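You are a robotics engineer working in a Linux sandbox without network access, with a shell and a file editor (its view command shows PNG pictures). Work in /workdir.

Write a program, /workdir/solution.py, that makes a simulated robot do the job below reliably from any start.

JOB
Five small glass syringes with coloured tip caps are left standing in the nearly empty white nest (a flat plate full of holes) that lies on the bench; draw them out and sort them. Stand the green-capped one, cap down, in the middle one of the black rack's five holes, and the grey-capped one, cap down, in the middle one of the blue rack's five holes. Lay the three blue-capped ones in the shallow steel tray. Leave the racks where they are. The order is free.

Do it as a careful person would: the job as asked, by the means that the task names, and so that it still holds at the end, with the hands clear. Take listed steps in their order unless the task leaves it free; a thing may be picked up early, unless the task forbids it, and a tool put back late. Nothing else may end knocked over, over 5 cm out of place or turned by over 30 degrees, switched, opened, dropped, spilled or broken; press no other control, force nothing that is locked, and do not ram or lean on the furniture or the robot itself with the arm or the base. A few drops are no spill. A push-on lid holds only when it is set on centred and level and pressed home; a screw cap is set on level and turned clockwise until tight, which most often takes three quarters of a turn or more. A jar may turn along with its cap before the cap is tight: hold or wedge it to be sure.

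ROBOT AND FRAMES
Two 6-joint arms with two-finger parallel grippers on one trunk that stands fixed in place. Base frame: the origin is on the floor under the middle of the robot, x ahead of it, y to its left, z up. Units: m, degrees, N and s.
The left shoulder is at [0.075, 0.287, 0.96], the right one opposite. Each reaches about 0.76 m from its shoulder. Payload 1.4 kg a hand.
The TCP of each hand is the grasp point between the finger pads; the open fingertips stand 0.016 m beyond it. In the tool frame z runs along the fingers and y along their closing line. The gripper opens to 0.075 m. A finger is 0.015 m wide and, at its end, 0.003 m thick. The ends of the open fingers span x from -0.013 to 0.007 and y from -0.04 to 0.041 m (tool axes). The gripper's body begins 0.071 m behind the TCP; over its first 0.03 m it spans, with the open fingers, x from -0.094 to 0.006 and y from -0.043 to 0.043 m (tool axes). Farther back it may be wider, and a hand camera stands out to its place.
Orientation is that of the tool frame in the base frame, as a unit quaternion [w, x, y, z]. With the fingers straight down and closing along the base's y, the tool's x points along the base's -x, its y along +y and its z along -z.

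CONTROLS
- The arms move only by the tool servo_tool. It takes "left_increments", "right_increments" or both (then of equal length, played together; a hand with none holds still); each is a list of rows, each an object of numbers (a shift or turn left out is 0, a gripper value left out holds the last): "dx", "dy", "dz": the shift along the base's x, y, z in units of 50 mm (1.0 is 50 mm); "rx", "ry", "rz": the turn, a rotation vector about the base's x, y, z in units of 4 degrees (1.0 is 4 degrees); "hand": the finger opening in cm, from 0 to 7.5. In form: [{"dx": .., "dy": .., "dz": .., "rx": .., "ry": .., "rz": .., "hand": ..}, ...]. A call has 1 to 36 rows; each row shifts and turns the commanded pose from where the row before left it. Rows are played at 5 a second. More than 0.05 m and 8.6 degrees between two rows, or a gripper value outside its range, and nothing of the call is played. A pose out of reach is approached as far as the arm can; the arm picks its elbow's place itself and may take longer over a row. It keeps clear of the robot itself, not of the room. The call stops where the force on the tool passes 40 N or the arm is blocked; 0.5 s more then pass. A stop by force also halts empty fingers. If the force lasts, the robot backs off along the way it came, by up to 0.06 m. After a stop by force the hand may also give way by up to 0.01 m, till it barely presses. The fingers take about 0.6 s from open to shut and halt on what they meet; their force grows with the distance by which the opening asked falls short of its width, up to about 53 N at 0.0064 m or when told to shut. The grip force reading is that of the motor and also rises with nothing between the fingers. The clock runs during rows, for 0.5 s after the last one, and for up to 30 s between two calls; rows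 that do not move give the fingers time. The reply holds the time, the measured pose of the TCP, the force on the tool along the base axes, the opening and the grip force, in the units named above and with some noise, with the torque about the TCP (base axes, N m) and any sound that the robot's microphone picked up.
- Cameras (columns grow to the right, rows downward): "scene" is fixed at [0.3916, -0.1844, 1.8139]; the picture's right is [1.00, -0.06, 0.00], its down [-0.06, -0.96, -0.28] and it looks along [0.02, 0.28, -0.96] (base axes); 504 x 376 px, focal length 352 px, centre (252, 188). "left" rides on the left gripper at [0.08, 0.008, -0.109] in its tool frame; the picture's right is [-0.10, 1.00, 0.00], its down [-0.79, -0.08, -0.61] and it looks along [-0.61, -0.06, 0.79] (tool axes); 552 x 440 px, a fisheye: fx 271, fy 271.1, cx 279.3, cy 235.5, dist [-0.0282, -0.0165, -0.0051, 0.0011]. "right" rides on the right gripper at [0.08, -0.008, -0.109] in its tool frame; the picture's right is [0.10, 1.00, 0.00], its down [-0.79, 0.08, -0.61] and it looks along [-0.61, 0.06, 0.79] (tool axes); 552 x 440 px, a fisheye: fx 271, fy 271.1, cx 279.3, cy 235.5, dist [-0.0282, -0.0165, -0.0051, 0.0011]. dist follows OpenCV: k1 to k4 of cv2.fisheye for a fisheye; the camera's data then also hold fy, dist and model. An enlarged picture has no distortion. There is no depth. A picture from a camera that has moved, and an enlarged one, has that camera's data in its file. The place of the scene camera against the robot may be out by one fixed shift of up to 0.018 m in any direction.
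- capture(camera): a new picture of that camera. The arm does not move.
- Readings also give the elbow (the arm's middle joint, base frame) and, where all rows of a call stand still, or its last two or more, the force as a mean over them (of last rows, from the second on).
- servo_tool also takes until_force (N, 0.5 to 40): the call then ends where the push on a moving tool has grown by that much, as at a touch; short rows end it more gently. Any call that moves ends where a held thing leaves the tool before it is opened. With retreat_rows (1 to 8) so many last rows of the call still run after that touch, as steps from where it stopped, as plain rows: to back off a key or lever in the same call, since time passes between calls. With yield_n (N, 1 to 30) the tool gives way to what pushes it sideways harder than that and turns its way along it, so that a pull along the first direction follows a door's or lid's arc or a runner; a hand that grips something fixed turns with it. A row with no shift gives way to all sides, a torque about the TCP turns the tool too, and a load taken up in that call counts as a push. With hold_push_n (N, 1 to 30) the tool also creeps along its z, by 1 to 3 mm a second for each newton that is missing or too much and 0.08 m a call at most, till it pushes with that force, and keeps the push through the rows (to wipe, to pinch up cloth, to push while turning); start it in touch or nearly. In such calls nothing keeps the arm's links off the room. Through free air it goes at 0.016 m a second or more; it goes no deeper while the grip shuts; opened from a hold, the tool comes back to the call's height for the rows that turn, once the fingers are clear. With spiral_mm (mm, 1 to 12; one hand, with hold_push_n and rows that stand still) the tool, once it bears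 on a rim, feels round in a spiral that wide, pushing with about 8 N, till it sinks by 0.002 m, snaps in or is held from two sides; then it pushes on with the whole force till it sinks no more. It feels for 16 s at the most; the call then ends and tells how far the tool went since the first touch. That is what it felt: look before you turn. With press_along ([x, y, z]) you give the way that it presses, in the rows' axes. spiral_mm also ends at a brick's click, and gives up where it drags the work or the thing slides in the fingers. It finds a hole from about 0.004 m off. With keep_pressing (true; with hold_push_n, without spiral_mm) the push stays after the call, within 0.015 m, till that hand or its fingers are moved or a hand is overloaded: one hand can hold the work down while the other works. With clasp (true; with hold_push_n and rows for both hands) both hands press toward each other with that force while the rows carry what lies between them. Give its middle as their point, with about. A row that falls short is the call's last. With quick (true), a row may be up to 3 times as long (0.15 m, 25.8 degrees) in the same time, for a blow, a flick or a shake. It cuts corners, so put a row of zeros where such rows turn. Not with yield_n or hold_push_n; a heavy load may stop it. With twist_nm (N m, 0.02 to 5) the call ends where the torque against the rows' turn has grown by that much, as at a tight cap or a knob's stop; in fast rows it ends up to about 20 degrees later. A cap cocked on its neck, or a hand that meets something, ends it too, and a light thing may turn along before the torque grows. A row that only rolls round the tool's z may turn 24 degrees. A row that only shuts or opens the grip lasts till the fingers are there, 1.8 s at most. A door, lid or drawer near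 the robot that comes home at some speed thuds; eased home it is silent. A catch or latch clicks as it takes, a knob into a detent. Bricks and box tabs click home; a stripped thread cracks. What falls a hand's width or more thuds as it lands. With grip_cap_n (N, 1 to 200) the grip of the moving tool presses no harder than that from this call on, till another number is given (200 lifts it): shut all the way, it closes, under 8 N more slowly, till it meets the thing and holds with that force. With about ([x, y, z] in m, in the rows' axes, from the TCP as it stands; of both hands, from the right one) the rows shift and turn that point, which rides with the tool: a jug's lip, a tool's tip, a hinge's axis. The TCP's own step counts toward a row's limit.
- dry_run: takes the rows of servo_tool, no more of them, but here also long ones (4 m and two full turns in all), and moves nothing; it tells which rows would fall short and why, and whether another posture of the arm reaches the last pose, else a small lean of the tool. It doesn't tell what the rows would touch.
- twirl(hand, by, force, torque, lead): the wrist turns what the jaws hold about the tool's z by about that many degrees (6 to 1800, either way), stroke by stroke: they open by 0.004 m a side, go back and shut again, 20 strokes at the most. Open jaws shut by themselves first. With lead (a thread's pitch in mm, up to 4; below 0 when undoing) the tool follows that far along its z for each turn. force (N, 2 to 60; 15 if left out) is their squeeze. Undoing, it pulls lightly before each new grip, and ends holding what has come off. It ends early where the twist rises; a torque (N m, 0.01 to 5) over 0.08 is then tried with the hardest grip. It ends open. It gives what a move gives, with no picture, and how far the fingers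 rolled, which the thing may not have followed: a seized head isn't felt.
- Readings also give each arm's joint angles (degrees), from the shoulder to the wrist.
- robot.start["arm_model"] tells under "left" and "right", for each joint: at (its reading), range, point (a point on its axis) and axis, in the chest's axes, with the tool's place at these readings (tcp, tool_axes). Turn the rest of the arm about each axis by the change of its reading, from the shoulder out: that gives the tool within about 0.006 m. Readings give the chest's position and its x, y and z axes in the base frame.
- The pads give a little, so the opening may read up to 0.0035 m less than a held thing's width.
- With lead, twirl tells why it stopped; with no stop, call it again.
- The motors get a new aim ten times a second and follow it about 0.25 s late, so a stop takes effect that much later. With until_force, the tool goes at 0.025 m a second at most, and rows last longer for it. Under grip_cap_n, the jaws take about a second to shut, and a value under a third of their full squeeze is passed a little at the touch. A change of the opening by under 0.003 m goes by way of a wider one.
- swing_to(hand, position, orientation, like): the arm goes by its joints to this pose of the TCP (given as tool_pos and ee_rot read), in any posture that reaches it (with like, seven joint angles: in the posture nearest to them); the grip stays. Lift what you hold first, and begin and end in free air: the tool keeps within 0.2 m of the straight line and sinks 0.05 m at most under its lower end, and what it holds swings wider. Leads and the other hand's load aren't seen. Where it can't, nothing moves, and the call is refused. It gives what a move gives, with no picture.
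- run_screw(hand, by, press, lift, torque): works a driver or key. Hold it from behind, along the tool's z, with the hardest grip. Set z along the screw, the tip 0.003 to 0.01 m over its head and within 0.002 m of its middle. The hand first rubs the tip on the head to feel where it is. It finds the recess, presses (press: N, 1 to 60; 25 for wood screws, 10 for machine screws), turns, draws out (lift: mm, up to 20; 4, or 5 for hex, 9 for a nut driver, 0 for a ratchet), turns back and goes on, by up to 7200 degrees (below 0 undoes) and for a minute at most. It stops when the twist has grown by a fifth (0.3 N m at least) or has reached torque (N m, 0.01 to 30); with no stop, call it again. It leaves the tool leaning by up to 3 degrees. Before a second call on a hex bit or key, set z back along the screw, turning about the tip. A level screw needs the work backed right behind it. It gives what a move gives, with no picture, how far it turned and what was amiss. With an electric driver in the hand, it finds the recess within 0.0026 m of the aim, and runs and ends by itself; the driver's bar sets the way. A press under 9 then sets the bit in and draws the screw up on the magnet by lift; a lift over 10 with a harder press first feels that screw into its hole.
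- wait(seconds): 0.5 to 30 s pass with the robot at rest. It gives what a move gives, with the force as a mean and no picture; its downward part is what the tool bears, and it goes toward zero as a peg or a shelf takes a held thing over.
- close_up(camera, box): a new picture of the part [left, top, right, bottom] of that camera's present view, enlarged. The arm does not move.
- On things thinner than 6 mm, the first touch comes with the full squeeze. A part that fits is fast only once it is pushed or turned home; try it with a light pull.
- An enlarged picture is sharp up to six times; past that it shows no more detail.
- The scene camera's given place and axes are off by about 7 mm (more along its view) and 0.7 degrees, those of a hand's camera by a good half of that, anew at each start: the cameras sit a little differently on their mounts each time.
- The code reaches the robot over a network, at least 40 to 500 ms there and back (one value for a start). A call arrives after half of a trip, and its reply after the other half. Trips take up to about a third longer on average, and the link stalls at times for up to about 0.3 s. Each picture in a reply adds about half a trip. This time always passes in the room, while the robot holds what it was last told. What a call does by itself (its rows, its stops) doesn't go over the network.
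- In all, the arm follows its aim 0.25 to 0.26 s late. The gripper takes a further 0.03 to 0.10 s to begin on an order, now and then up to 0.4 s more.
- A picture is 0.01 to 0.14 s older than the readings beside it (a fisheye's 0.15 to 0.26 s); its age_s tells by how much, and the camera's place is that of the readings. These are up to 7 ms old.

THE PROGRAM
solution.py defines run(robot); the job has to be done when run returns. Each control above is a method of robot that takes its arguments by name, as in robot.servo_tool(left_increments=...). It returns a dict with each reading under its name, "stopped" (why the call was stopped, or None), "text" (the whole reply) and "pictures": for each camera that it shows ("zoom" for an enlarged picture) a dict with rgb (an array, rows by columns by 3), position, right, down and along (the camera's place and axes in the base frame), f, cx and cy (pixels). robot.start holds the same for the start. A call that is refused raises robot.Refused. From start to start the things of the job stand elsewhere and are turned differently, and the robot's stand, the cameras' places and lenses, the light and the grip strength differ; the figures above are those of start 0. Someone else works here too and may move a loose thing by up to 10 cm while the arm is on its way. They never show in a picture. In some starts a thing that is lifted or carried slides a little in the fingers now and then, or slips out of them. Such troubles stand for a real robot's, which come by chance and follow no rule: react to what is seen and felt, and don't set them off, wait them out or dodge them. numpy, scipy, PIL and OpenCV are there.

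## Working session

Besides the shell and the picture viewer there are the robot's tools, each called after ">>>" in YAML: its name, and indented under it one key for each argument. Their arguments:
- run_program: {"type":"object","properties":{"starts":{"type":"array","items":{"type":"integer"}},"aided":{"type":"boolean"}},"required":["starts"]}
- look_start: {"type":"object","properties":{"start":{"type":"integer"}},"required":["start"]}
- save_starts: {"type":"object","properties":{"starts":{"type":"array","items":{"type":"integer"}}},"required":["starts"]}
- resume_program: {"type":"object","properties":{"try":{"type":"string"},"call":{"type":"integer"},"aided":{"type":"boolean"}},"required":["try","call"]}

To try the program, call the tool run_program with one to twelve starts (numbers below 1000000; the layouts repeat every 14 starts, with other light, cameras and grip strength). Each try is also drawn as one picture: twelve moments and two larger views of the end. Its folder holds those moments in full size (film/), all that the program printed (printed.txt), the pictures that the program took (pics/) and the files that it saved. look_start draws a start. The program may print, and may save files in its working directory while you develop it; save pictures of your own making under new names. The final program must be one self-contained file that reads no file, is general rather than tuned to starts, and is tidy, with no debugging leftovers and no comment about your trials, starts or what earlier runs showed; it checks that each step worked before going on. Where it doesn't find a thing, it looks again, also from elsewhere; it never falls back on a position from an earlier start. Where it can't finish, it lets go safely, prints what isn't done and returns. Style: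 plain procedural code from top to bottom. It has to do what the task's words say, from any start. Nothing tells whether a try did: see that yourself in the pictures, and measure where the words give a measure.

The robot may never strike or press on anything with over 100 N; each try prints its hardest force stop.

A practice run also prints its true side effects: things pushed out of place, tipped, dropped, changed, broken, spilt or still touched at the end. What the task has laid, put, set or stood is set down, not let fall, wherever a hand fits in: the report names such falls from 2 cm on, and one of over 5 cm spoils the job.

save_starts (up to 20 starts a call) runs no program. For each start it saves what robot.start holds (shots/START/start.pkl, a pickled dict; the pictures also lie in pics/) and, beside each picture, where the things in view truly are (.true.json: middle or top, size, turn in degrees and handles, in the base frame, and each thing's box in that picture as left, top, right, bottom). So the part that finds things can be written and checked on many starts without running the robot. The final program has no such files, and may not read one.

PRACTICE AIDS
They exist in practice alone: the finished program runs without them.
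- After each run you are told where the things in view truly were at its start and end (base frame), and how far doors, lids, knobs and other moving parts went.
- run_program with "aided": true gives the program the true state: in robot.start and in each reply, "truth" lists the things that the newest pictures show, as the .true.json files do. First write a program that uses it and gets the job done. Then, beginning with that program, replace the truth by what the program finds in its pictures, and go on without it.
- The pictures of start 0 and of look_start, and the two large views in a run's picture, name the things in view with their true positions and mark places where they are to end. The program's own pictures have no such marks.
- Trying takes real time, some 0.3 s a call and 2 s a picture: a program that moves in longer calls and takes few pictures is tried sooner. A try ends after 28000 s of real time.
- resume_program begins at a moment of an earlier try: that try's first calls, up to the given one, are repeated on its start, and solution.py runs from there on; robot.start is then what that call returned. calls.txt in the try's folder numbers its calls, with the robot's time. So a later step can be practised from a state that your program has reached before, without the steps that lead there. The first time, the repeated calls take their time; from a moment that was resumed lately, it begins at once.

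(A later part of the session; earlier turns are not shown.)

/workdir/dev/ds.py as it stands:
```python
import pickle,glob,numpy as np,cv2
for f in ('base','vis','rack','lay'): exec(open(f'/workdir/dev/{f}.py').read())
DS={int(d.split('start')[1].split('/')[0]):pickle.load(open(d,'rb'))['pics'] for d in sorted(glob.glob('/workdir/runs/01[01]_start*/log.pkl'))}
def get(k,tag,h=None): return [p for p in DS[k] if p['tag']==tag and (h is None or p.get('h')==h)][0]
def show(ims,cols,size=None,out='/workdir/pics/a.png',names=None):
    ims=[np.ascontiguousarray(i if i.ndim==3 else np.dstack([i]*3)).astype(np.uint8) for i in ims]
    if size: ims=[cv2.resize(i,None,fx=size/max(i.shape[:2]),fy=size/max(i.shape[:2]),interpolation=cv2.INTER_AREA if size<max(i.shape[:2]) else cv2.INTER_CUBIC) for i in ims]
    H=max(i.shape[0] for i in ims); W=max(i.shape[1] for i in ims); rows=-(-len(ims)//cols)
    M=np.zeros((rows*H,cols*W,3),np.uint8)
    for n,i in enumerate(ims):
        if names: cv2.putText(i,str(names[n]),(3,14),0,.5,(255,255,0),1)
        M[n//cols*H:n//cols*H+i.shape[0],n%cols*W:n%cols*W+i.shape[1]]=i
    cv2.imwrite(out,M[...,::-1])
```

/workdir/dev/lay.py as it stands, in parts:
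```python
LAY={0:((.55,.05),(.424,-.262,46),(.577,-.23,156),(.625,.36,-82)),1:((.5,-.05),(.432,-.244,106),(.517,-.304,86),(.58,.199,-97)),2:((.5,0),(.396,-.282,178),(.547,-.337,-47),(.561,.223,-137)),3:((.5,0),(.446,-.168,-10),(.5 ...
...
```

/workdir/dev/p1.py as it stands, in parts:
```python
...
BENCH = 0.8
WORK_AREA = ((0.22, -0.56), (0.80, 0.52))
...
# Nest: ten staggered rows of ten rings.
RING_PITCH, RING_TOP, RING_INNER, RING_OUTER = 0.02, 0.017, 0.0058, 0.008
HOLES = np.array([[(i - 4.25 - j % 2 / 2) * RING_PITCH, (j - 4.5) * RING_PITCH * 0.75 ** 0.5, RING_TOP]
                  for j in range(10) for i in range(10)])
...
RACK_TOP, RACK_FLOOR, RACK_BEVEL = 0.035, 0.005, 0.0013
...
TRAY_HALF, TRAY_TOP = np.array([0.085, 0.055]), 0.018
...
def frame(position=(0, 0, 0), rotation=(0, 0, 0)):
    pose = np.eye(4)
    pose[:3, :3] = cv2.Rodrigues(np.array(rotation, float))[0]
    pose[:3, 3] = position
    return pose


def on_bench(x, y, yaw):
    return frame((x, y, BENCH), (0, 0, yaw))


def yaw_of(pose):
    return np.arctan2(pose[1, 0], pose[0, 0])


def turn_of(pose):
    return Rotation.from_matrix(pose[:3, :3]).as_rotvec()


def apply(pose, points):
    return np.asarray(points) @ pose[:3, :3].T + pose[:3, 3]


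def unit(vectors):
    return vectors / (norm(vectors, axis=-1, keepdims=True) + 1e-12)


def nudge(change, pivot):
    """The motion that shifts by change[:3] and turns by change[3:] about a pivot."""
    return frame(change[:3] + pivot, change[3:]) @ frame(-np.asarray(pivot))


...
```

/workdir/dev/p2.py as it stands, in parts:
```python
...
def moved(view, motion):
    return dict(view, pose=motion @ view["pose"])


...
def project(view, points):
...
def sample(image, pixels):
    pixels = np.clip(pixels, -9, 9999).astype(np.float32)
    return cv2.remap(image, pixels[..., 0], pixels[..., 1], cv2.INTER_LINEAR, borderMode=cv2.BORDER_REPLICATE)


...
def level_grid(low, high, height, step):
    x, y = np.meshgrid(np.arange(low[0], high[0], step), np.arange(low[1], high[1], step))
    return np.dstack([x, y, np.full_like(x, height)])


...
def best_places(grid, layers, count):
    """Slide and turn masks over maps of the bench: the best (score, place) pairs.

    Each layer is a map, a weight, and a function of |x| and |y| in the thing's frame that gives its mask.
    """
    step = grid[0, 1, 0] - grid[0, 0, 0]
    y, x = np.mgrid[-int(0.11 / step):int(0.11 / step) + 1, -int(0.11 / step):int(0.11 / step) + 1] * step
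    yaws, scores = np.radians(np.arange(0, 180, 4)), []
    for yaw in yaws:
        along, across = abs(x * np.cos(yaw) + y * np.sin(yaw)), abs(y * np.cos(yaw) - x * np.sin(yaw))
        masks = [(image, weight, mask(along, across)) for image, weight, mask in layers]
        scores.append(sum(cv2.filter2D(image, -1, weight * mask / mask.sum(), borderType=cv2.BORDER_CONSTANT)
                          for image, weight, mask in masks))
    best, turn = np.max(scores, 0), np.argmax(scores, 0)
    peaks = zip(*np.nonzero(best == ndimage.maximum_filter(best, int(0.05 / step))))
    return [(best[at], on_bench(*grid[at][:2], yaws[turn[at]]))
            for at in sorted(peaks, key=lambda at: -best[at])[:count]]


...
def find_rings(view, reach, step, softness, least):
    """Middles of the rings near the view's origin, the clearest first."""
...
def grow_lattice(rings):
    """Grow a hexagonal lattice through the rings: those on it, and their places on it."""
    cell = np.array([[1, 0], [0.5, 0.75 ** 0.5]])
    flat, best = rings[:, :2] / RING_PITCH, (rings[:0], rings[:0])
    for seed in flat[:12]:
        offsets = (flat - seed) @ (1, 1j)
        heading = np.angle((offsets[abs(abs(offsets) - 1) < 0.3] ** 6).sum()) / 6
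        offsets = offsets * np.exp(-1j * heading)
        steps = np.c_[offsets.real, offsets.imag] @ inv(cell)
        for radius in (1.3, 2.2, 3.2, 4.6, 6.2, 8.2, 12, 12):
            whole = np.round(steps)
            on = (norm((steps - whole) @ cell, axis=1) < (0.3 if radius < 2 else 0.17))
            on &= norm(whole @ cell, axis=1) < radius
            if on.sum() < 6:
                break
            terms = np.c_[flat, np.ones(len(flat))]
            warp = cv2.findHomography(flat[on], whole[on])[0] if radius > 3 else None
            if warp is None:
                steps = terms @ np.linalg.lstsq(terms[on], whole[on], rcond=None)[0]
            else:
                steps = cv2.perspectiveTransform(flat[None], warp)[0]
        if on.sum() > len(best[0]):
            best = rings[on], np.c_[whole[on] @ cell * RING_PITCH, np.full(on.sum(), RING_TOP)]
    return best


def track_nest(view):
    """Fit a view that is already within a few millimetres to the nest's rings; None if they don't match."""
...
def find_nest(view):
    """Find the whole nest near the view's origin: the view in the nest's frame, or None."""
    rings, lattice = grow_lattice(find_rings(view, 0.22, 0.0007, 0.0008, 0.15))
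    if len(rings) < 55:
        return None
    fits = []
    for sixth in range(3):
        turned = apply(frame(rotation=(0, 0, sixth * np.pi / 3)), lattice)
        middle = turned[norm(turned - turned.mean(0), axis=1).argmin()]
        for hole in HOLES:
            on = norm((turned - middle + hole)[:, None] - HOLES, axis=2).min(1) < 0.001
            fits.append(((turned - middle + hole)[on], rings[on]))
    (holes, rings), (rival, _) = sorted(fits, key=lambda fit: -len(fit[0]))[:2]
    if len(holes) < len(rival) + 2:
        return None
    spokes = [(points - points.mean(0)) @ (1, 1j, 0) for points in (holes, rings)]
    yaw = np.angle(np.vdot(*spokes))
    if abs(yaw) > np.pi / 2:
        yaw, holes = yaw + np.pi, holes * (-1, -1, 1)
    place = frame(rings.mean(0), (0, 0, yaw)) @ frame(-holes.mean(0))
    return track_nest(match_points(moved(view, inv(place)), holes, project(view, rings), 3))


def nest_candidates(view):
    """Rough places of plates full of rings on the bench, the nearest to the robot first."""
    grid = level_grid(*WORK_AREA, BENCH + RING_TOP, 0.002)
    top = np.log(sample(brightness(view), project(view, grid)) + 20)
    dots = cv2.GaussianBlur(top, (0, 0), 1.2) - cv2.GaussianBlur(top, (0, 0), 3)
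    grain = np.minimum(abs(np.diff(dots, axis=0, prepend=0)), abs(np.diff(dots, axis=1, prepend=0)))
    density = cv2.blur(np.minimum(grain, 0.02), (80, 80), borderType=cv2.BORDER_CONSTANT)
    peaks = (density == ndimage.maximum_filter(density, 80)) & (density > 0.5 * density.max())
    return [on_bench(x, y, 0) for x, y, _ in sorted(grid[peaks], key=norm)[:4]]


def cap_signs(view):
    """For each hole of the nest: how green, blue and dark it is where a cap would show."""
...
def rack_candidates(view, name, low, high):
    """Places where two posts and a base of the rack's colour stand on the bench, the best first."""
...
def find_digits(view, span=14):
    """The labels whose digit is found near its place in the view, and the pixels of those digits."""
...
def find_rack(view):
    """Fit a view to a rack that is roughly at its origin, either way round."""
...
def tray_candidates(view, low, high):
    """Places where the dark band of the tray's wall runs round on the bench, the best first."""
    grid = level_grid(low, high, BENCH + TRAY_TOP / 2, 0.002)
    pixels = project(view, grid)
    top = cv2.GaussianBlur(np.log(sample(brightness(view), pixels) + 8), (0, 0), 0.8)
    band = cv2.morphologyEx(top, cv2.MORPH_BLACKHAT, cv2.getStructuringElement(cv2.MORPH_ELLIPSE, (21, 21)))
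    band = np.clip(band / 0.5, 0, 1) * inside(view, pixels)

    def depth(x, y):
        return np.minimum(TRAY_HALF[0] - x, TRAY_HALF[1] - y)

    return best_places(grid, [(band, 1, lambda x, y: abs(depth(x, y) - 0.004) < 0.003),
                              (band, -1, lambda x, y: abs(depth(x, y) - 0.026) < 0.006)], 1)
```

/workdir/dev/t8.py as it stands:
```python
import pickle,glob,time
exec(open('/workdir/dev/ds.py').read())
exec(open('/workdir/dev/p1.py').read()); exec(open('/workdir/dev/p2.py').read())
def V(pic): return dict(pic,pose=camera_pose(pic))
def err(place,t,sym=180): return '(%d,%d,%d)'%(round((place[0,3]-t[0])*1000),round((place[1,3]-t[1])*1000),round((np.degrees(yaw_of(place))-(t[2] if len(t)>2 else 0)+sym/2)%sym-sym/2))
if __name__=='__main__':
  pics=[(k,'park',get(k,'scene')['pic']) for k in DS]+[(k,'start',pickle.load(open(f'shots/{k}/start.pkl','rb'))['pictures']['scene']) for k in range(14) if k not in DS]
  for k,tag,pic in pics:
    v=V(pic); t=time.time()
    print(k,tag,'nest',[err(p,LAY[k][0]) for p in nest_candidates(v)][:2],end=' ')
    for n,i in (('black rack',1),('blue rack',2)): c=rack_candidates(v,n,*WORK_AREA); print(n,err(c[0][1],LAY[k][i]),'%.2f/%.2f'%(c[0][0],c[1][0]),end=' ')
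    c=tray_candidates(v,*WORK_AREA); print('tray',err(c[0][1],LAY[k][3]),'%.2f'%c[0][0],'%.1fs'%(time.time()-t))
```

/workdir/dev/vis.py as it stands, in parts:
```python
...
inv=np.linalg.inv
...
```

```bash
cd /workdir; python - <<'E'
s=open('dev/p2.py').read()
s=s.replace("np.arange(0, 180, 4)","np.arange(0, 180, 5)").replace("cv2.filter2D(image, -1, weight * mask / mask.sum(), borderType=cv2.BORDER_CONSTANT)","cv2.filter2D(image, -1, np.float32(weight * mask / mask.sum()), borderType=cv2.BORDER_CONSTANT)")
s=s.replace("grid = level_grid(low, high, BENCH + TRAY_TOP / 2, 0.002)","grid = level_grid(low, high, BENCH + TRAY_TOP / 2, 0.0025)").replace("(21, 21)","(17, 17)")
s=s.replace("cv2.blur(np.minimum(grain, 0.02), (80, 80)","cv2.blur(np.clip(grain, 0.005, 0.04) - 0.005, (80, 80)").replace("density > 0.5 * density.max()","density > 0.6 * density.max()")
open('dev/p2.py','w').write(s)
E
cat > dev/t9.py <<'E'
__name__='x'
exec(open('/workdir/dev/t8.py').read())
def placed(v,fit,z):
    u=project(fit,np.array([0,0,z])); T=v['pose']@inv(fit['pose']); p=apply(T,[0,0,z]); e=v['pose'][:3,3]
    return on_bench(*(e+(p-e)*(BENCH+z-e[2])/(p[2]-e[2]))[:2],yaw_of(T)),p[2]-BENCH-z
for k in DS:
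    v=V(get(k,'scene')['pic']); t=time.time()
    c=nest_candidates(v); print(k,len(c),end=' ')
    z=V(get(k,'scene empty syringe nest')['pic']); f=find_nest(moved(z,inv(c[0])))
    if f is None: print('NEST FAIL',end=' ')
    else: P,dz=placed(z,f,RING_TOP); print('nest',err(P,LAY[k][0]),'dz%.0f'%(dz*1000),end=' ')
    for n,i in (('black',1),('blue',2)):
        c=rack_candidates(v,n+' rack',*WORK_AREA); z=V(get(k,f'scene {n} sample rack')['pic']); f=find_rack(moved(z,inv(c[0][1])))
        if f is None: print(n,'FAIL',end=' ')
        else: P,dz=placed(z,f,RACK_TOP); print(n,err(P,LAY[k][i],360),'dz%.0f'%(dz*1000),*f['q'],end=' ')
    print('%.1fs'%(time.time()-t))
for h in ('right','left'):
  for k in DS:
    print(h,k,end=' ')
    for tag in ('B','A','Az','C'):
        z=V(get(k,tag,h)['pic']); t=time.time(); f=find_nest(moved(z,inv(on_bench(*LAY[k][0],0))))
        if f is None: print(tag,'FAIL',end=' ')
        else:
            D=on_bench(*LAY[k][0],0)@f['pose']; print(tag,((D[:3,3]-z['pose'][:3,3])*1000).round().astype(int),np.degrees(turn_of(D@inv(z['pose']))).round(1),end=' ')
    print('%.1fs'%(time.time()-t))
E
python dev/t9.py
```

```text
1 1 nest (-6,7,-1) dz-9 black (-6,6,0) dz7 0.97 5 blue (-6,6,1) dz11 0.93 5 8.1s
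10 1 nest (2,2,-1) dz-20 black (1,5,0) dz-8 0.99 5 blue (0,3,0) dz-7 0.99 5 7.4s
11 1 nest (-1,5,0) dz-7 black (1,3,1) dz8 0.99 5 blue (2,5,0) dz6 0.98 5 7.7s
13 1 nest (4,-5,0) dz-6 black (7,-8,1) dz8 0.95 5 blue (6,-7,1) dz9 0.91 5 7.6s
4 1 nest (-5,4,0) dz-17 black (-9,6,-1) dz-3 0.97 5 blue (-9,5,0) dz-3 0.92 5 7.4s
7 1 nest (1,7,-1) dz-7 black (-5,5,-1) dz18 0.99 5 blue (-3,3,-1) dz18 0.98 5 7.3s
8 1 nest (17,-9,0) dz-17 black (18,-10,0) dz2 0.88 5 blue (17,-10,0) dz3 0.98 5 7.2s
right 1 B [-6 -6  7] [-3.7  0.9  0.4] A [-8 -7  6] [-4.2  1.   0.1] Az [-6 -5  6] [-4.2  0.6  0.1] C [-5 -8  1] [-3.9  0.8 -0.5] 0.9s
right 10 B [-14  -3   0] [ 2.5  0.3 -0.8] A [-16  -5  -1] [ 2.   0.6 -0.2] Az [-13  -3   0] [ 2.   0.2 -0.3] C [-13  -7  -2] [1.9 0.7 0.6] 0.9s
right 11 B [-3 -2 -2] [-1.4  0.1 -0.7] A [-3 -1 -2] [-1.4  0.2 -1. ] Az [-2 -1 -2] [-1.6  0.2 -0.9] C [ 0 -2 -2] [-1.4  0.7 -0.7] 1.0s
right 13 B [ 1 -4  3] [-2.8  1.5  1.3] A [ 1 -5  2] [-3.2  1.3  1. ] Az [ 1 -4  2] [-3.4  1.3  0.9] C [ 2 -7  0] [-3.4  1.4  0.9] 0.9s
right 4 B [ 1 -2  1] [-2.8 -2.   3.4] A [ 1 -2  2] [-3.4 -2.2  2.9] Az [ 1 -2  2] [-3.7 -2.3  2.8] C [ 2 -3  2] [-3.9 -2.3  2.1] 0.9s
right 7 B FAIL A [-3 -3 -2] [ 1.   3.7 -2.4] Az [-3 -2 -2] [ 0.8  3.8 -2.5] C [-1 -5 -5] [ 1.1  4.1 -1.5] 0.9s
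right 8 B [-6 -5  6] [-3.1  1.5 -0.1] A [-7 -7  3] [-3.3  1.5 -0.5] Az [-7 -6  4] [-3.5  1.5 -0.6] C [-5 -9 -1] [-3.3  1.8 -0.7] 0.9s
left 1 B [-9 -3  2] [ 0.3 -2.2 -0.1] A [-9 -2  3] [ 0.3 -2.2 -0. ] Az [-8 -3  2] [ 0.7 -2.   0. ] C [-8 -2  3] [ 0.6 -2.1 -0.1] 1.0s
left 10 B [-19  -9   1] [-2.  -1.   4.9] A [-20  -9   3] [-2.5 -0.9  4.6] Az [-19 -10   3] [-2.5 -0.7  4.5] C [-18  -9   2] [-3.4 -0.   3.5] 0.9s
left 11 B [-1  1  7] [1.9 0.9 0.6] A [-3  0  6] [2.  0.7 0.5] Az [-3  0  6] [2.  0.9 0.4] C [-4  2  4] [2.1 1.3 0.6] 0.9s
left 13 B [-4  0 -1] [ 1.7 -0.4 -1. ] A [-4 -1 -1] [ 2.1 -0.5 -0.8] Az [-4 -1  0] [ 2.2 -0.4 -0.9] C [-2  0 -1] [ 2.3 -0.4 -0.6] 1.0s
left 4 B [-6 -2  8] [ 1.7 -0.9 -0.4] A [-6 -1  8] [ 1.9 -1.  -0.2] Az [-6 -1  8] [ 2.  -0.9 -0.3] C [-6  2  6] [ 2.  -0.9 -0.1] 0.9s
left 7 B [4 8 5] [ 1.   1.1 -3.3] A [ 4 10  5] [ 1.9  0.6 -3.2] Az [ 5 10  5] [ 2.   0.7 -3.2] C [ 6 12  4] [ 2.7  0.1 -3.3] 0.9s
left 8 B [-15  -2   7] [-0.2 -3.  -1.5] A [-15  -2   7] [ 0.1 -3.3 -1.2] Az [-15  -2   8] [ 0.2 -3.2 -1.3] C [-14   0   7] [ 0.4 -3.2 -1. ] 1.0s
```

```bash
cd /workdir; cat > dev/t10.py <<'E'
__name__='x'
exec(open('/workdir/dev/t8.py').read())
for k in DS:
    h='right'; N=on_bench(*LAY[k][0],0)
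    z=V(get(k,'A',h)['pic']); f=find_nest(moved(z,inv(N))); X=inv(z['pose'])@N@f['pose']
    for n,i in (('black',1),('blue',2)):
      for tag in ('',' z'):
        v=V(get(k,f'{n} sample rack'+tag)['pic']); v['pose']=v['pose']@X; t=time.time()
        c=rack_candidates(v,n+' rack',np.array(LAY[k][i][:2])-.2,np.array(LAY[k][i][:2])+.2)
        f=find_rack(moved(v,inv(c[0][1]))); print(k,n+tag,err(c[0][1],LAY[k][i]),'%.2f/%.2f'%(c[0][0],c[1][0]),end=' ')
        if f is None: print('FAIL'); continue
        R=on_bench(*LAY[k][i][:2],np.radians(LAY[k][i][2])); w=dict(v,pose=R@f['pose']); print(*f['q'],'h %.1f'%(f['pose'][2,3]*1000),end=' ')
        g=track_nest(moved(w,inv(N)))
        if g is not None:
            T=g['pose']@inv(f['pose']); print('nest h %.1f'%(g['pose'][2,3]*1000),'rack in nest',((apply(N@T,[0,0,.035])-[*LAY[k][i][:2],.835])*1000).round(1),np.degrees(turn_of(inv(R)@N@T)).round(2),end='')
        print()
E
python dev/t10.py
```

```text
1 black (-8,-8,-1) 0.77/0.51 0.89 2 h 172.9 nest h 176.6 rack in nest [-4.5 -2.4  2.9] [ 0.29 -0.02 -0.15]
1 black z (-11,-8,-1) 0.78/0.38 0.92 5 h 174.2 nest h 176.3 rack in nest [-5.  -2.3  2.8] [-0.24  0.27 -0.6 ]
1 blue (-8,-8,-1) 0.65/0.29 0.93 4 h 177.7 nest h 179.6 rack in nest [-4.6 -4.   4.4] [-0.97  0.49 -0.37]
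1 blue z (-8,-8,-1) 0.68/0.31 0.95 5 h 176.5 
10 black (-14,-2,1) 0.72/0.39 0.97 3 h 173.2 nest h 174.3 rack in nest [-5.6 -2.9  2.4] [ 0.11  0.66 -0.3 ]
10 black z (-14,-2,1) 0.77/0.33 0.97 5 h 172.5 nest h 173.2 rack in nest [-5.4 -1.5  1.9] [-0.13  0.39 -0.21]
10 blue (-14,4,1) 0.55/0.28 0.98 4 h 178.5 nest h 182.4 rack in nest [-3.3 -5.   5.1] [ 0.61 -0.31 -0.45]
10 blue z (-14,4,1) 0.58/0.29 0.92 5 h 178.5 
11 black (-8,-2,1) 0.69/0.57 0.99 3 h 168.7 nest h 171.1 rack in nest [-5.5 -3.   2.7] [ 0.25 -0.4   0.02]
11 black z (-8,1,1) 0.74/0.37 0.99 5 h 167.4 nest h 170.7 rack in nest [-6.6 -3.9  3.6] [ 0.25 -0.42 -0.02]
11 blue (-5,-5,-3) 0.48/0.28 1.0 4 h 169.5 nest h 174.8 rack in nest [-2.5 -5.1  5.5] [-0.48 -0.5  -0.83]
11 blue z (-2,-2,-3) 0.48/0.27 0.99 5 h 170.4 nest h 175.3 rack in nest [-2.3 -4.3  4.8] [-0.4  -0.3  -0.83]
13 black (-8,-11,-1) 0.74/0.40 0.99 3 h 174.0 nest h 176.3 rack in nest [-5.8 -4.4  3.2] [ 0.64  0.24 -0.59]
13 black z (-8,-8,-1) 0.74/0.38 1.0 5 h 172.9 
13 blue (-5,-5,-1) 0.50/0.33 1.0 4 h 172.7 nest h 174.8 rack in nest [-4.  -2.5  2.7] [-0.18 -0.44 -0.14]
13 blue z (-5,-5,-1) 0.51/0.35 0.99 5 h 172.7 nest h 175.4 rack in nest [-4.7 -3.1  3.4] [-0.15 -0.45 -0.17]
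4 black (-8,-2,-1) 0.56/0.42 FAIL
4 black z (-8,-2,4) 0.59/0.32 0.96 5 h 171.2 
4 blue (-5,1,-1) 0.62/0.29 0.96 4 h 172.1 nest h 175.0 rack in nest [-3.7 -3.9  4. ] [ 0.35 -0.63 -0.38]
4 blue z (-8,1,-1) 0.63/0.32 0.97 5 h 172.3 
7 black (-8,-8,0) 0.70/0.40 0.9 3 h 172.9 nest h 175.3 rack in nest [-6.1 -3.1  3.6] [ 0.61 -0.1  -0.55]
7 black z (-8,-8,0) 0.73/0.37 0.88 5 h 172.1 nest h 172.0 rack in nest [-5.  -0.1  1.1] [ 0.5   0.04 -0.98]
7 blue (-8,-5,1) 0.55/0.26 0.97 3 h 169.3 nest h 173.5 rack in nest [-3.8 -4.1  4.7] [-0.07  0.8  -0.54]
7 blue z (-8,-5,1) 0.59/0.28 0.98 5 h 169.5 
8 black (-8,-11,2) 0.74/0.40 1.0 3 h 173.5 nest h 175.5 rack in nest [-6.1 -3.3  3.5] [ 0.4   0.45 -0.67]
8 black z (-8,-11,2) 0.73/0.34 1.0 5 h 172.6 
8 blue (-8,-8,-4) 0.51/0.32 0.99 4 h 173.9 nest h 176.3 rack in nest [-4.7 -2.7  3.4] [ 0.15  0.66 -0.81]
8 blue z (-5,-5,1) 0.51/0.32 0.98 5 h 173.7 nest h 175.4 rack in nest [-4.6 -2.4  2.9] [-0.13  0.46 -0.7 ]
```

```bash
cd /workdir; cat > dev/t11.py <<'E'
__name__='x'
exec(open('/workdir/dev/t8.py').read())
ims=[]
for k,h,tag in ((13,'right','Az'),(10,'left','Az')):
    N=on_bench(*LAY[k][0],0)
    z=V(get(k,tag,h)['pic']); f=find_nest(moved(z,inv(N)))
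    g=level_grid((-.125,-.125),(.125,.125),.017,.00028); im=sample(f['rgb'],project(f,g))
    for p in HOLES: cv2.circle(im,tuple(np.int32((p[:2]+.125)/.00028+.5)),2,(255,0,0),-1)
    ims.append(im)
show(ims,2)
r=[]
for k in DS:
  for h in ('right','left'):
    N=on_bench(*LAY[k][0],0); vs=[V(get(k,t,h)['pic']) for t in ('B','C')]; fs=[find_nest(moved(z,inv(N))) for z in vs]
    if fs[0] is None: continue
    r.append(norm(fs[0]['pose'][:3,3]-fs[1]['pose'][:3,3])/norm(vs[0]['pose'][:3,3]-vs[1]['pose'][:3,3]))
print(np.round(r,3),np.mean(r))
E
python dev/t11.py
```

```text
[1.027 0.998 1.009 1.004 1.014 0.993 1.012 1.022 1.    0.994 1.002 1.023 0.994] 1.0070425002769308
```

View /workdir/pics/a.png

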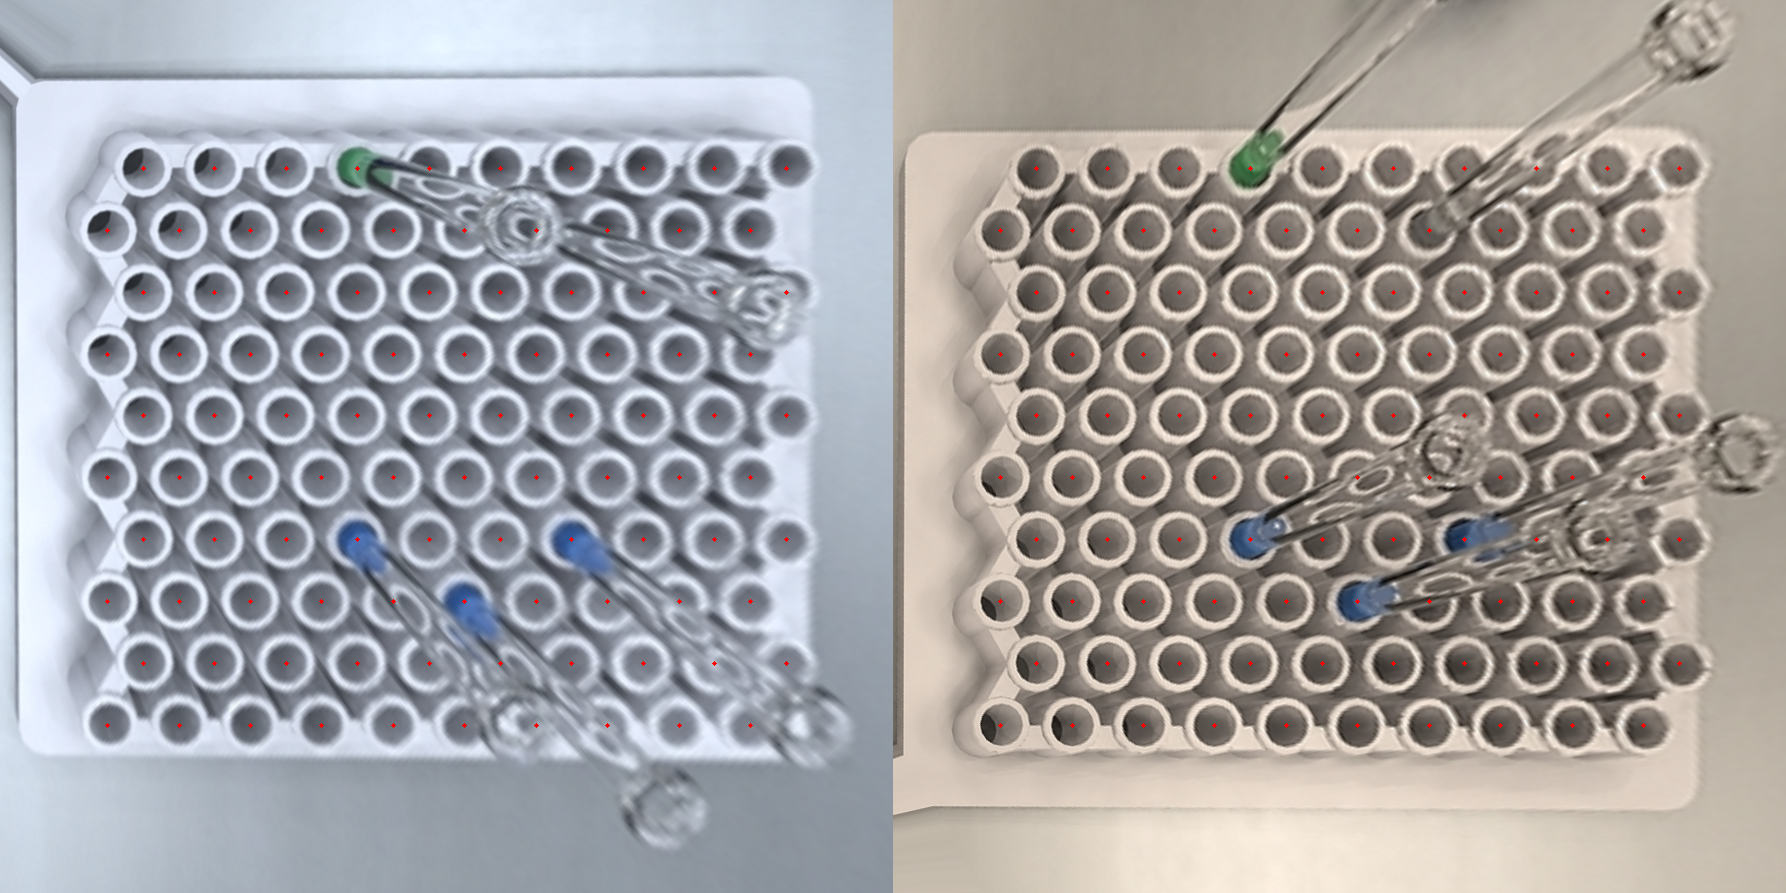

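```bash
cd /workdir; cat > dev/t12.py <<'E'
__name__='x'
exec(open('/workdir/dev/t8.py').read())
out=[]
for k in DS:
    N=on_bench(*LAY[k][0],0)
    z=V(get(k,'scene empty syringe nest')['pic']); f=find_nest(moved(z,inv(N)))
    rings=find_rings(f,.11,.0005,.0005,.2); g=norm(rings[:,None]-HOLES,axis=2); ok=g.min(1)<.002
    H=HOLES[g.argmin(1)[ok]]; U=project(f,rings[ok]); obs=[]
    for n,i in (('black',1),('blue',2)):
        R=on_bench(*LAY[k][i][:2],np.radians(LAY[k][i][2])); zz=V(get(k,f'scene {n} sample rack')['pic'])
        c=rack_candidates(zz,n+' rack',R[:2,3]-.15,R[:2,3]+.15); ff=find_rack(moved(zz,inv(c[0][1]))); obs.append((zz,R,*find_digits(ff)))
    def res(x):
        D=nudge(x[:6],z['pose'][:3,3]); r=[(project(moved(z,D),apply(N,H*[x[6],x[7],1]))-U).ravel(),x[3:6]/.007,x[:3]/.02]
        for j,(zz,R,L,u) in enumerate(obs): r.append((project(moved(zz,D),apply(R@frame(rotation=(0,0,x[9+j])),L*[x[8],1,1]))-u).ravel()*.6)
        return np.concatenate(r)
    s=least_squares(res,np.r_[np.zeros(6),1,1,1,0,0],x_scale=.001); print(k,(s.x[:3]*1000).round(1),np.degrees(s.x[3:6]).round(2),s.x[6:9].round(4),np.abs(s.fun[-20:]).mean().round(2)); out.append(s.x[6:9])
print(np.mean(out,0))
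E
python dev/t12.py; python - <<'E'
import json,glob
for f in ['shots/0/pics/000_scene.true.json']:
    print([ (t['name'][:5],t.get('centre')) for t in json.load(open('/workdir/'+f))['things'] if 'syr' in t['name']])
E
```

```text
1 [ 2.9 -5.  -4.6] [-0.16 -0.19  0.06] [0.9754 0.9936 0.9971] 0.14
10 [-3.3  0.   5.6] [-0.11  0.08  0.34] [0.9755 0.9926 0.9993] 0.07
11 [-0.2 -9.6 -2.9] [ 0.39 -0.1  -0.39] [0.9738 0.9915 1.0004] 0.14
13 [-2.2  3.9 -7. ] [ 0.07  0.03 -0.57] [0.9742 0.992  0.9997] 0.09
4 [ 4.8 -3.2  4.1] [-0.2  -0.1   0.66] [0.9745 0.9936 0.9984] 0.11
7 [ -4.5  -9.2 -12.1] [0.04 0.03 1.  ] [0.9744 0.9927 0.9993] 0.09
8 [-8.5  9.1 -3.5] [ 0.    0.58 -0.17] [0.9752 0.9941 0.9984] 0.13
[0.9747 0.9929 0.999 ]
[('green', [0.525, -0.028, 0.832]), ('grey ', [0.575, -0.011, 0.832]), ('blue ', [0.525, 0.076, 0.832]), ('blue ', [0.555, 0.093, 0.832]), ('blue ', [0.585, 0.076, 0.832]), ('empty', [0.55, 0.05, 0.808])]
```

```bash
cd /workdir
python - <<'E'
s=open('dev/p1.py').read()
a=s.index("RING_PITCH, RING_TOP"); b=s.index("# Rack:")
s=s[:a]+'''RING_PITCH, ROW_PITCH, RING_TOP, RING_INNER, RING_OUTER = 0.0195, 0.0172, 0.017, 0.0057, 0.0079
LATTICE = np.array([i - 4.25 - j % 2 / 2 + 1j * (j - 4.5) * 0.75 ** 0.5 for j in range(10) for i in range(10)])
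HOLES = np.c_[LATTICE.real * RING_PITCH, LATTICE.imag * ROW_PITCH / 0.75 ** 0.5, np.full(100, RING_TOP)]

'''+s[b:]
open('dev/p1.py','w').write(s)
s=open('dev/p2.py').read()
s=s.replace("best = rings[on], np.c_[whole[on] @ cell * RING_PITCH, np.full(on.sum(), RING_TOP)]","best = rings[on], whole[on] @ cell @ (1, 1j)")
s=s.replace("those on it, and their places on it.","those on it, and their places on it as complex numbers.")
a=s.index("        turned = apply(frame(rotation=(0, 0, sixth"); b=s.index("    (holes, rings), (rival, _)")
s=s[:a]+'''        turned = lattice * np.exp(1j * sixth * np.pi / 3)
        turned -= turned[abs(turned - turned.mean()).argmin()]
        for middle in LATTICE:
            found, hole = np.nonzero(abs(turned[:, None] + middle - LATTICE) < 0.1)
            fits.append((HOLES[hole], rings[found]))
'''+s[b:]
open('dev/p2.py','w').write(s)
E
python dev/t10.py | grep "nest h" | cut -c1-130
```

```text
1 black (-8,-8,-1) 0.73/0.51 0.89 2 h 172.8 nest h 174.2 rack in nest [ 1.   0.5 -0.3] [ 0.55 -0.39  0.26]
1 black z (-8,-8,-1) 0.75/0.36 0.92 5 h 174.3 nest h 174.8 rack in nest [ 0.  -0.1  0.3] [ 0.09 -0.15 -0.07]
1 blue (-8,-8,-1) 0.62/0.29 0.94 4 h 177.8 nest h 175.7 rack in nest [ 0.3  0.5 -0.4] [-0.61  0.09  0.09]
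10 black (-14,-2,1) 0.68/0.39 0.97 3 h 173.2 nest h 171.6 rack in nest [ 2.   1.2 -1.1] [0.06 0.3  0.15]
10 black z (-11,-2,1) 0.76/0.33 0.97 5 h 172.5 nest h 172.1 rack in nest [ 0.4  0.7 -0.1] [-0.11  0.    0.3 ]
10 blue (-11,4,1) 0.53/0.28 0.98 4 h 178.6 nest h 177.5 rack in nest [ 0.7  0.3 -0.4] [ 0.2   0.09 -0.05]
11 black (-8,-2,1) 0.65/0.58 0.99 3 h 168.7 nest h 167.9 rack in nest [ 1.3  1.3 -0.7] [ 0.03 -0.09  0.44]
11 black z (-8,-2,1) 0.72/0.36 0.99 5 h 167.4 nest h 168.0 rack in nest [ 0.1 -0.2  0.5] [ 0.01 -0.14  0.46]
11 blue (-2,-5,-3) 0.50/0.28 0.99 4 h 169.6 nest h 169.4 rack in nest [ 0.2  0.1 -0.1] [-0.03 -0.07 -0.5 ]
11 blue z (-2,-5,-3) 0.50/0.28 0.99 5 h 170.4 nest h 172.1 rack in nest [-0.3 -0.8  1.1] [-0.15  0.16 -0.3 ]
13 black (-8,-11,-1) 0.74/0.40 0.99 3 h 174.1 nest h 172.7 rack in nest [ 1.5  0.7 -1.2] [ 0.29  0.04 -0.12]
13 blue (-2,-5,-1) 0.51/0.33 1.0 4 h 172.7 nest h 171.4 rack in nest [ 1.1  1.1 -1.1] [ 0.09 -0.02  0.27]
13 blue z (-2,-5,-1) 0.54/0.34 0.99 5 h 172.7 nest h 172.6 rack in nest [0.2 0.1 0.1] [0.08 0.01 0.32]
4 blue (-5,-2,-1) 0.62/0.29 0.96 4 h 172.0 nest h 171.1 rack in nest [ 0.9  0.7 -0.7] [ 0.06 -0.17  0.07]
7 black (-8,-8,0) 0.71/0.40 0.9 3 h 172.9 nest h 172.5 rack in nest [ 0.4  0.5 -0. ] [ 0.17 -0.04 -0.1 ]
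7 black z (-8,-8,0) 0.75/0.36 0.88 5 h 172.1 nest h 171.2 rack in nest [-0.6  1.9 -0.6] [ 0.15 -0.05 -0.53]
7 blue (-8,-8,1) 0.56/0.25 0.97 3 h 169.4 nest h 169.5 rack in nest [ 0.6  0.3 -0.2] [ 0.12  0.28 -0.11]
8 black (-8,-11,2) 0.77/0.39 1.0 3 h 173.4 nest h 173.1 rack in nest [ 0.6  0.2 -0. ] [ 0.14  0.1  -0.18]
8 blue (-5,-8,1) 0.54/0.32 0.99 4 h 173.9 nest h 173.2 rack in nest [ 0.9  0.7 -0.4] [ 0.05  0.17 -0.34]
8 blue z (-5,-8,1) 0.56/0.33 0.98 5 h 173.7 nest h 173.9 rack in nest [ 0.  -0.1  0.3] [-0.12 -0.06 -0.18]
```

```bash
cd /workdir; cat > dev/t13.py <<'E'
__name__='x'
exec(open('/workdir/dev/t8.py').read())
TR=[norm(HOLES[:,:2]-p,axis=1).argmin() for p in ((-.025,-.078),(.025,-.061),(-.025,.026),(.005,.043),(.035,.026))]
print(TR)
import os
if os.path.exists('dev/nv.pkl'): NV=pickle.load(open('dev/nv.pkl','rb'))
else:
    NV={}
    for h in ('right','left'):
      for k in DS:
        N=on_bench(*LAY[k][0],0)
        for tag in ('B','A','Az','C'): NV[h,k,tag]=find_nest(moved(V(get(k,tag,h)['pic']),inv(N)))
    pickle.dump(NV,open('dev/nv.pkl','wb'))
def rep(s):
    s=np.nan_to_num(s); o=np.setdiff1d(range(100),TR)
    return 'g %.2f/%.2f b %.2f/%.2f y %.2f/%.2f(%d)'%(s[TR[0],0],s[o,0].max(),s[TR[2:],1].min(),s[o,1].max(),s[TR[1],2],s[o,2].max(),o[s[o,2].argmax()])
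for h in ('right','left'):
  for k in DS:
    S_=[cap_signs(NV[h,k,t]) for t in ('Az','C') if NV[h,k,t] is not None]
    print(h,k,' | '.join(rep(s) for s in S_+[np.fmin.reduce(S_)]))
E
python dev/t13.py
```

```text
[np.int64(3), np.int64(16), np.int64(63), np.int64(75), np.int64(66)]
right 1 g 0.33/0.01 b 0.17/0.00 y -0.54/0.29(10) | g 0.32/0.01 b 0.24/0.03 y 0.06/0.15(64) | g 0.32/0.01 b 0.17/0.00 y -0.54/0.29(10)
right 10 g 0.34/0.01 b 0.14/0.01 y -0.41/0.29(0) | g 0.34/0.01 b 0.20/0.01 y 0.09/0.14(27) | g 0.34/0.01 b 0.14/0.00 y -0.41/0.29(0)
right 11 g 0.34/0.01 b 0.36/0.01 y -0.14/0.35(0) | g 0.33/0.01 b 0.33/0.01 y -0.28/0.14(36) | g 0.33/0.01 b 0.33/0.00 y -0.28/0.35(0)
right 13 g 0.32/0.01 b 0.36/0.00 y -0.29/0.35(10) | g 0.33/0.01 b 0.31/0.01 y -0.32/0.15(18) | g 0.32/0.01 b 0.31/0.00 y -0.32/0.35(10)
right 4 g 0.33/0.01 b 0.29/0.00 y -0.34/0.39(10) | g 0.32/0.01 b 0.33/0.01 y -0.23/0.11(15) | g 0.32/0.01 b 0.29/0.00 y -0.34/0.39(10)
right 7 g 0.33/0.01 b 0.10/0.00 y -0.41/0.26(0) | g 0.34/0.01 b 0.23/0.01 y 0.10/0.08(92) | g 0.33/0.01 b 0.10/0.00 y -0.41/0.26(0)
right 8 g 0.35/0.01 b 0.32/0.01 y -0.16/0.28(10) | g 0.34/0.01 b 0.34/0.01 y -0.27/0.19(86) | g 0.34/0.01 b 0.32/0.01 y -0.27/0.28(10)
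left 1 g 0.36/0.00 b 0.02/0.01 y 0.11/0.38(90) | g 0.32/0.01 b -0.04/0.01 y 0.25/0.18(47) | g 0.32/0.00 b -0.04/0.00 y 0.11/0.38(90)
left 10 g 0.37/0.01 b 0.24/0.01 y 0.12/0.30(90) | g 0.36/0.01 b 0.34/0.03 y 0.17/0.20(58) | g 0.36/0.01 b 0.24/0.01 y 0.12/0.30(90)
left 11 g 0.35/0.01 b 0.13/0.00 y 0.12/0.37(90) | g 0.34/0.01 b 0.26/0.02 y 0.18/0.13(64) | g 0.34/0.01 b 0.13/0.00 y 0.12/0.37(90)
left 13 g 0.35/0.02 b 0.02/0.01 y 0.16/0.38(90) | g 0.33/0.01 b 0.07/0.00 y 0.19/0.18(57) | g 0.33/0.01 b 0.02/0.00 y 0.16/0.38(90)
left 4 g 0.34/0.01 b -0.00/0.01 y 0.15/0.40(90) | g 0.31/0.01 b 0.01/0.02 y 0.21/0.20(46) | g 0.31/0.01 b -0.00/0.00 y 0.15/0.40(90)
left 7 g 0.35/0.01 b 0.02/0.01 y 0.16/0.32(90) | g 0.32/0.01 b 0.01/0.01 y 0.24/0.21(46) | g 0.32/0.00 b 0.01/0.00 y 0.16/0.32(90)
left 8 g 0.34/0.01 b 0.00/0.01 y 0.15/0.37(90) | g 0.29/0.01 b 0.04/0.01 y 0.25/0.12(46) | g 0.29/0.01 b 0.00/0.01 y 0.15/0.37(90)
```

```bash
cd /workdir; cat > dev/t14.py <<'E'
__name__='x'
exec(open('/workdir/dev/t8.py').read())
NV=pickle.load(open('dev/nv.pkl','rb'))
def board(v,i):
    t=unit((v['pose'][:3,3]-HOLES[i])*(1,1,0)); s=np.cross(t,(0,0,1))
    up,ac=np.mgrid[.055:-.012:-.00025,-.011:.011:.00025]
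    return sample(v['rgb'],project(v,HOLES[i]+ac[...,None]*s+up[...,None]*(0,0,1)))
ims=[]
for key in [('left',1,'Az'),('left',1,'B'),('left',8,'C'),('left',8,'B'),('left',10,'Az'),('right',10,'C'),('right',7,'C'),('right',1,'B'),('right',13,'Az')]:
    for i in (16,63,14,35,18,90): ims.append(board(NV[key],i))
show(ims,18)
E
python dev/t14.py
```

```text
(no output)
```

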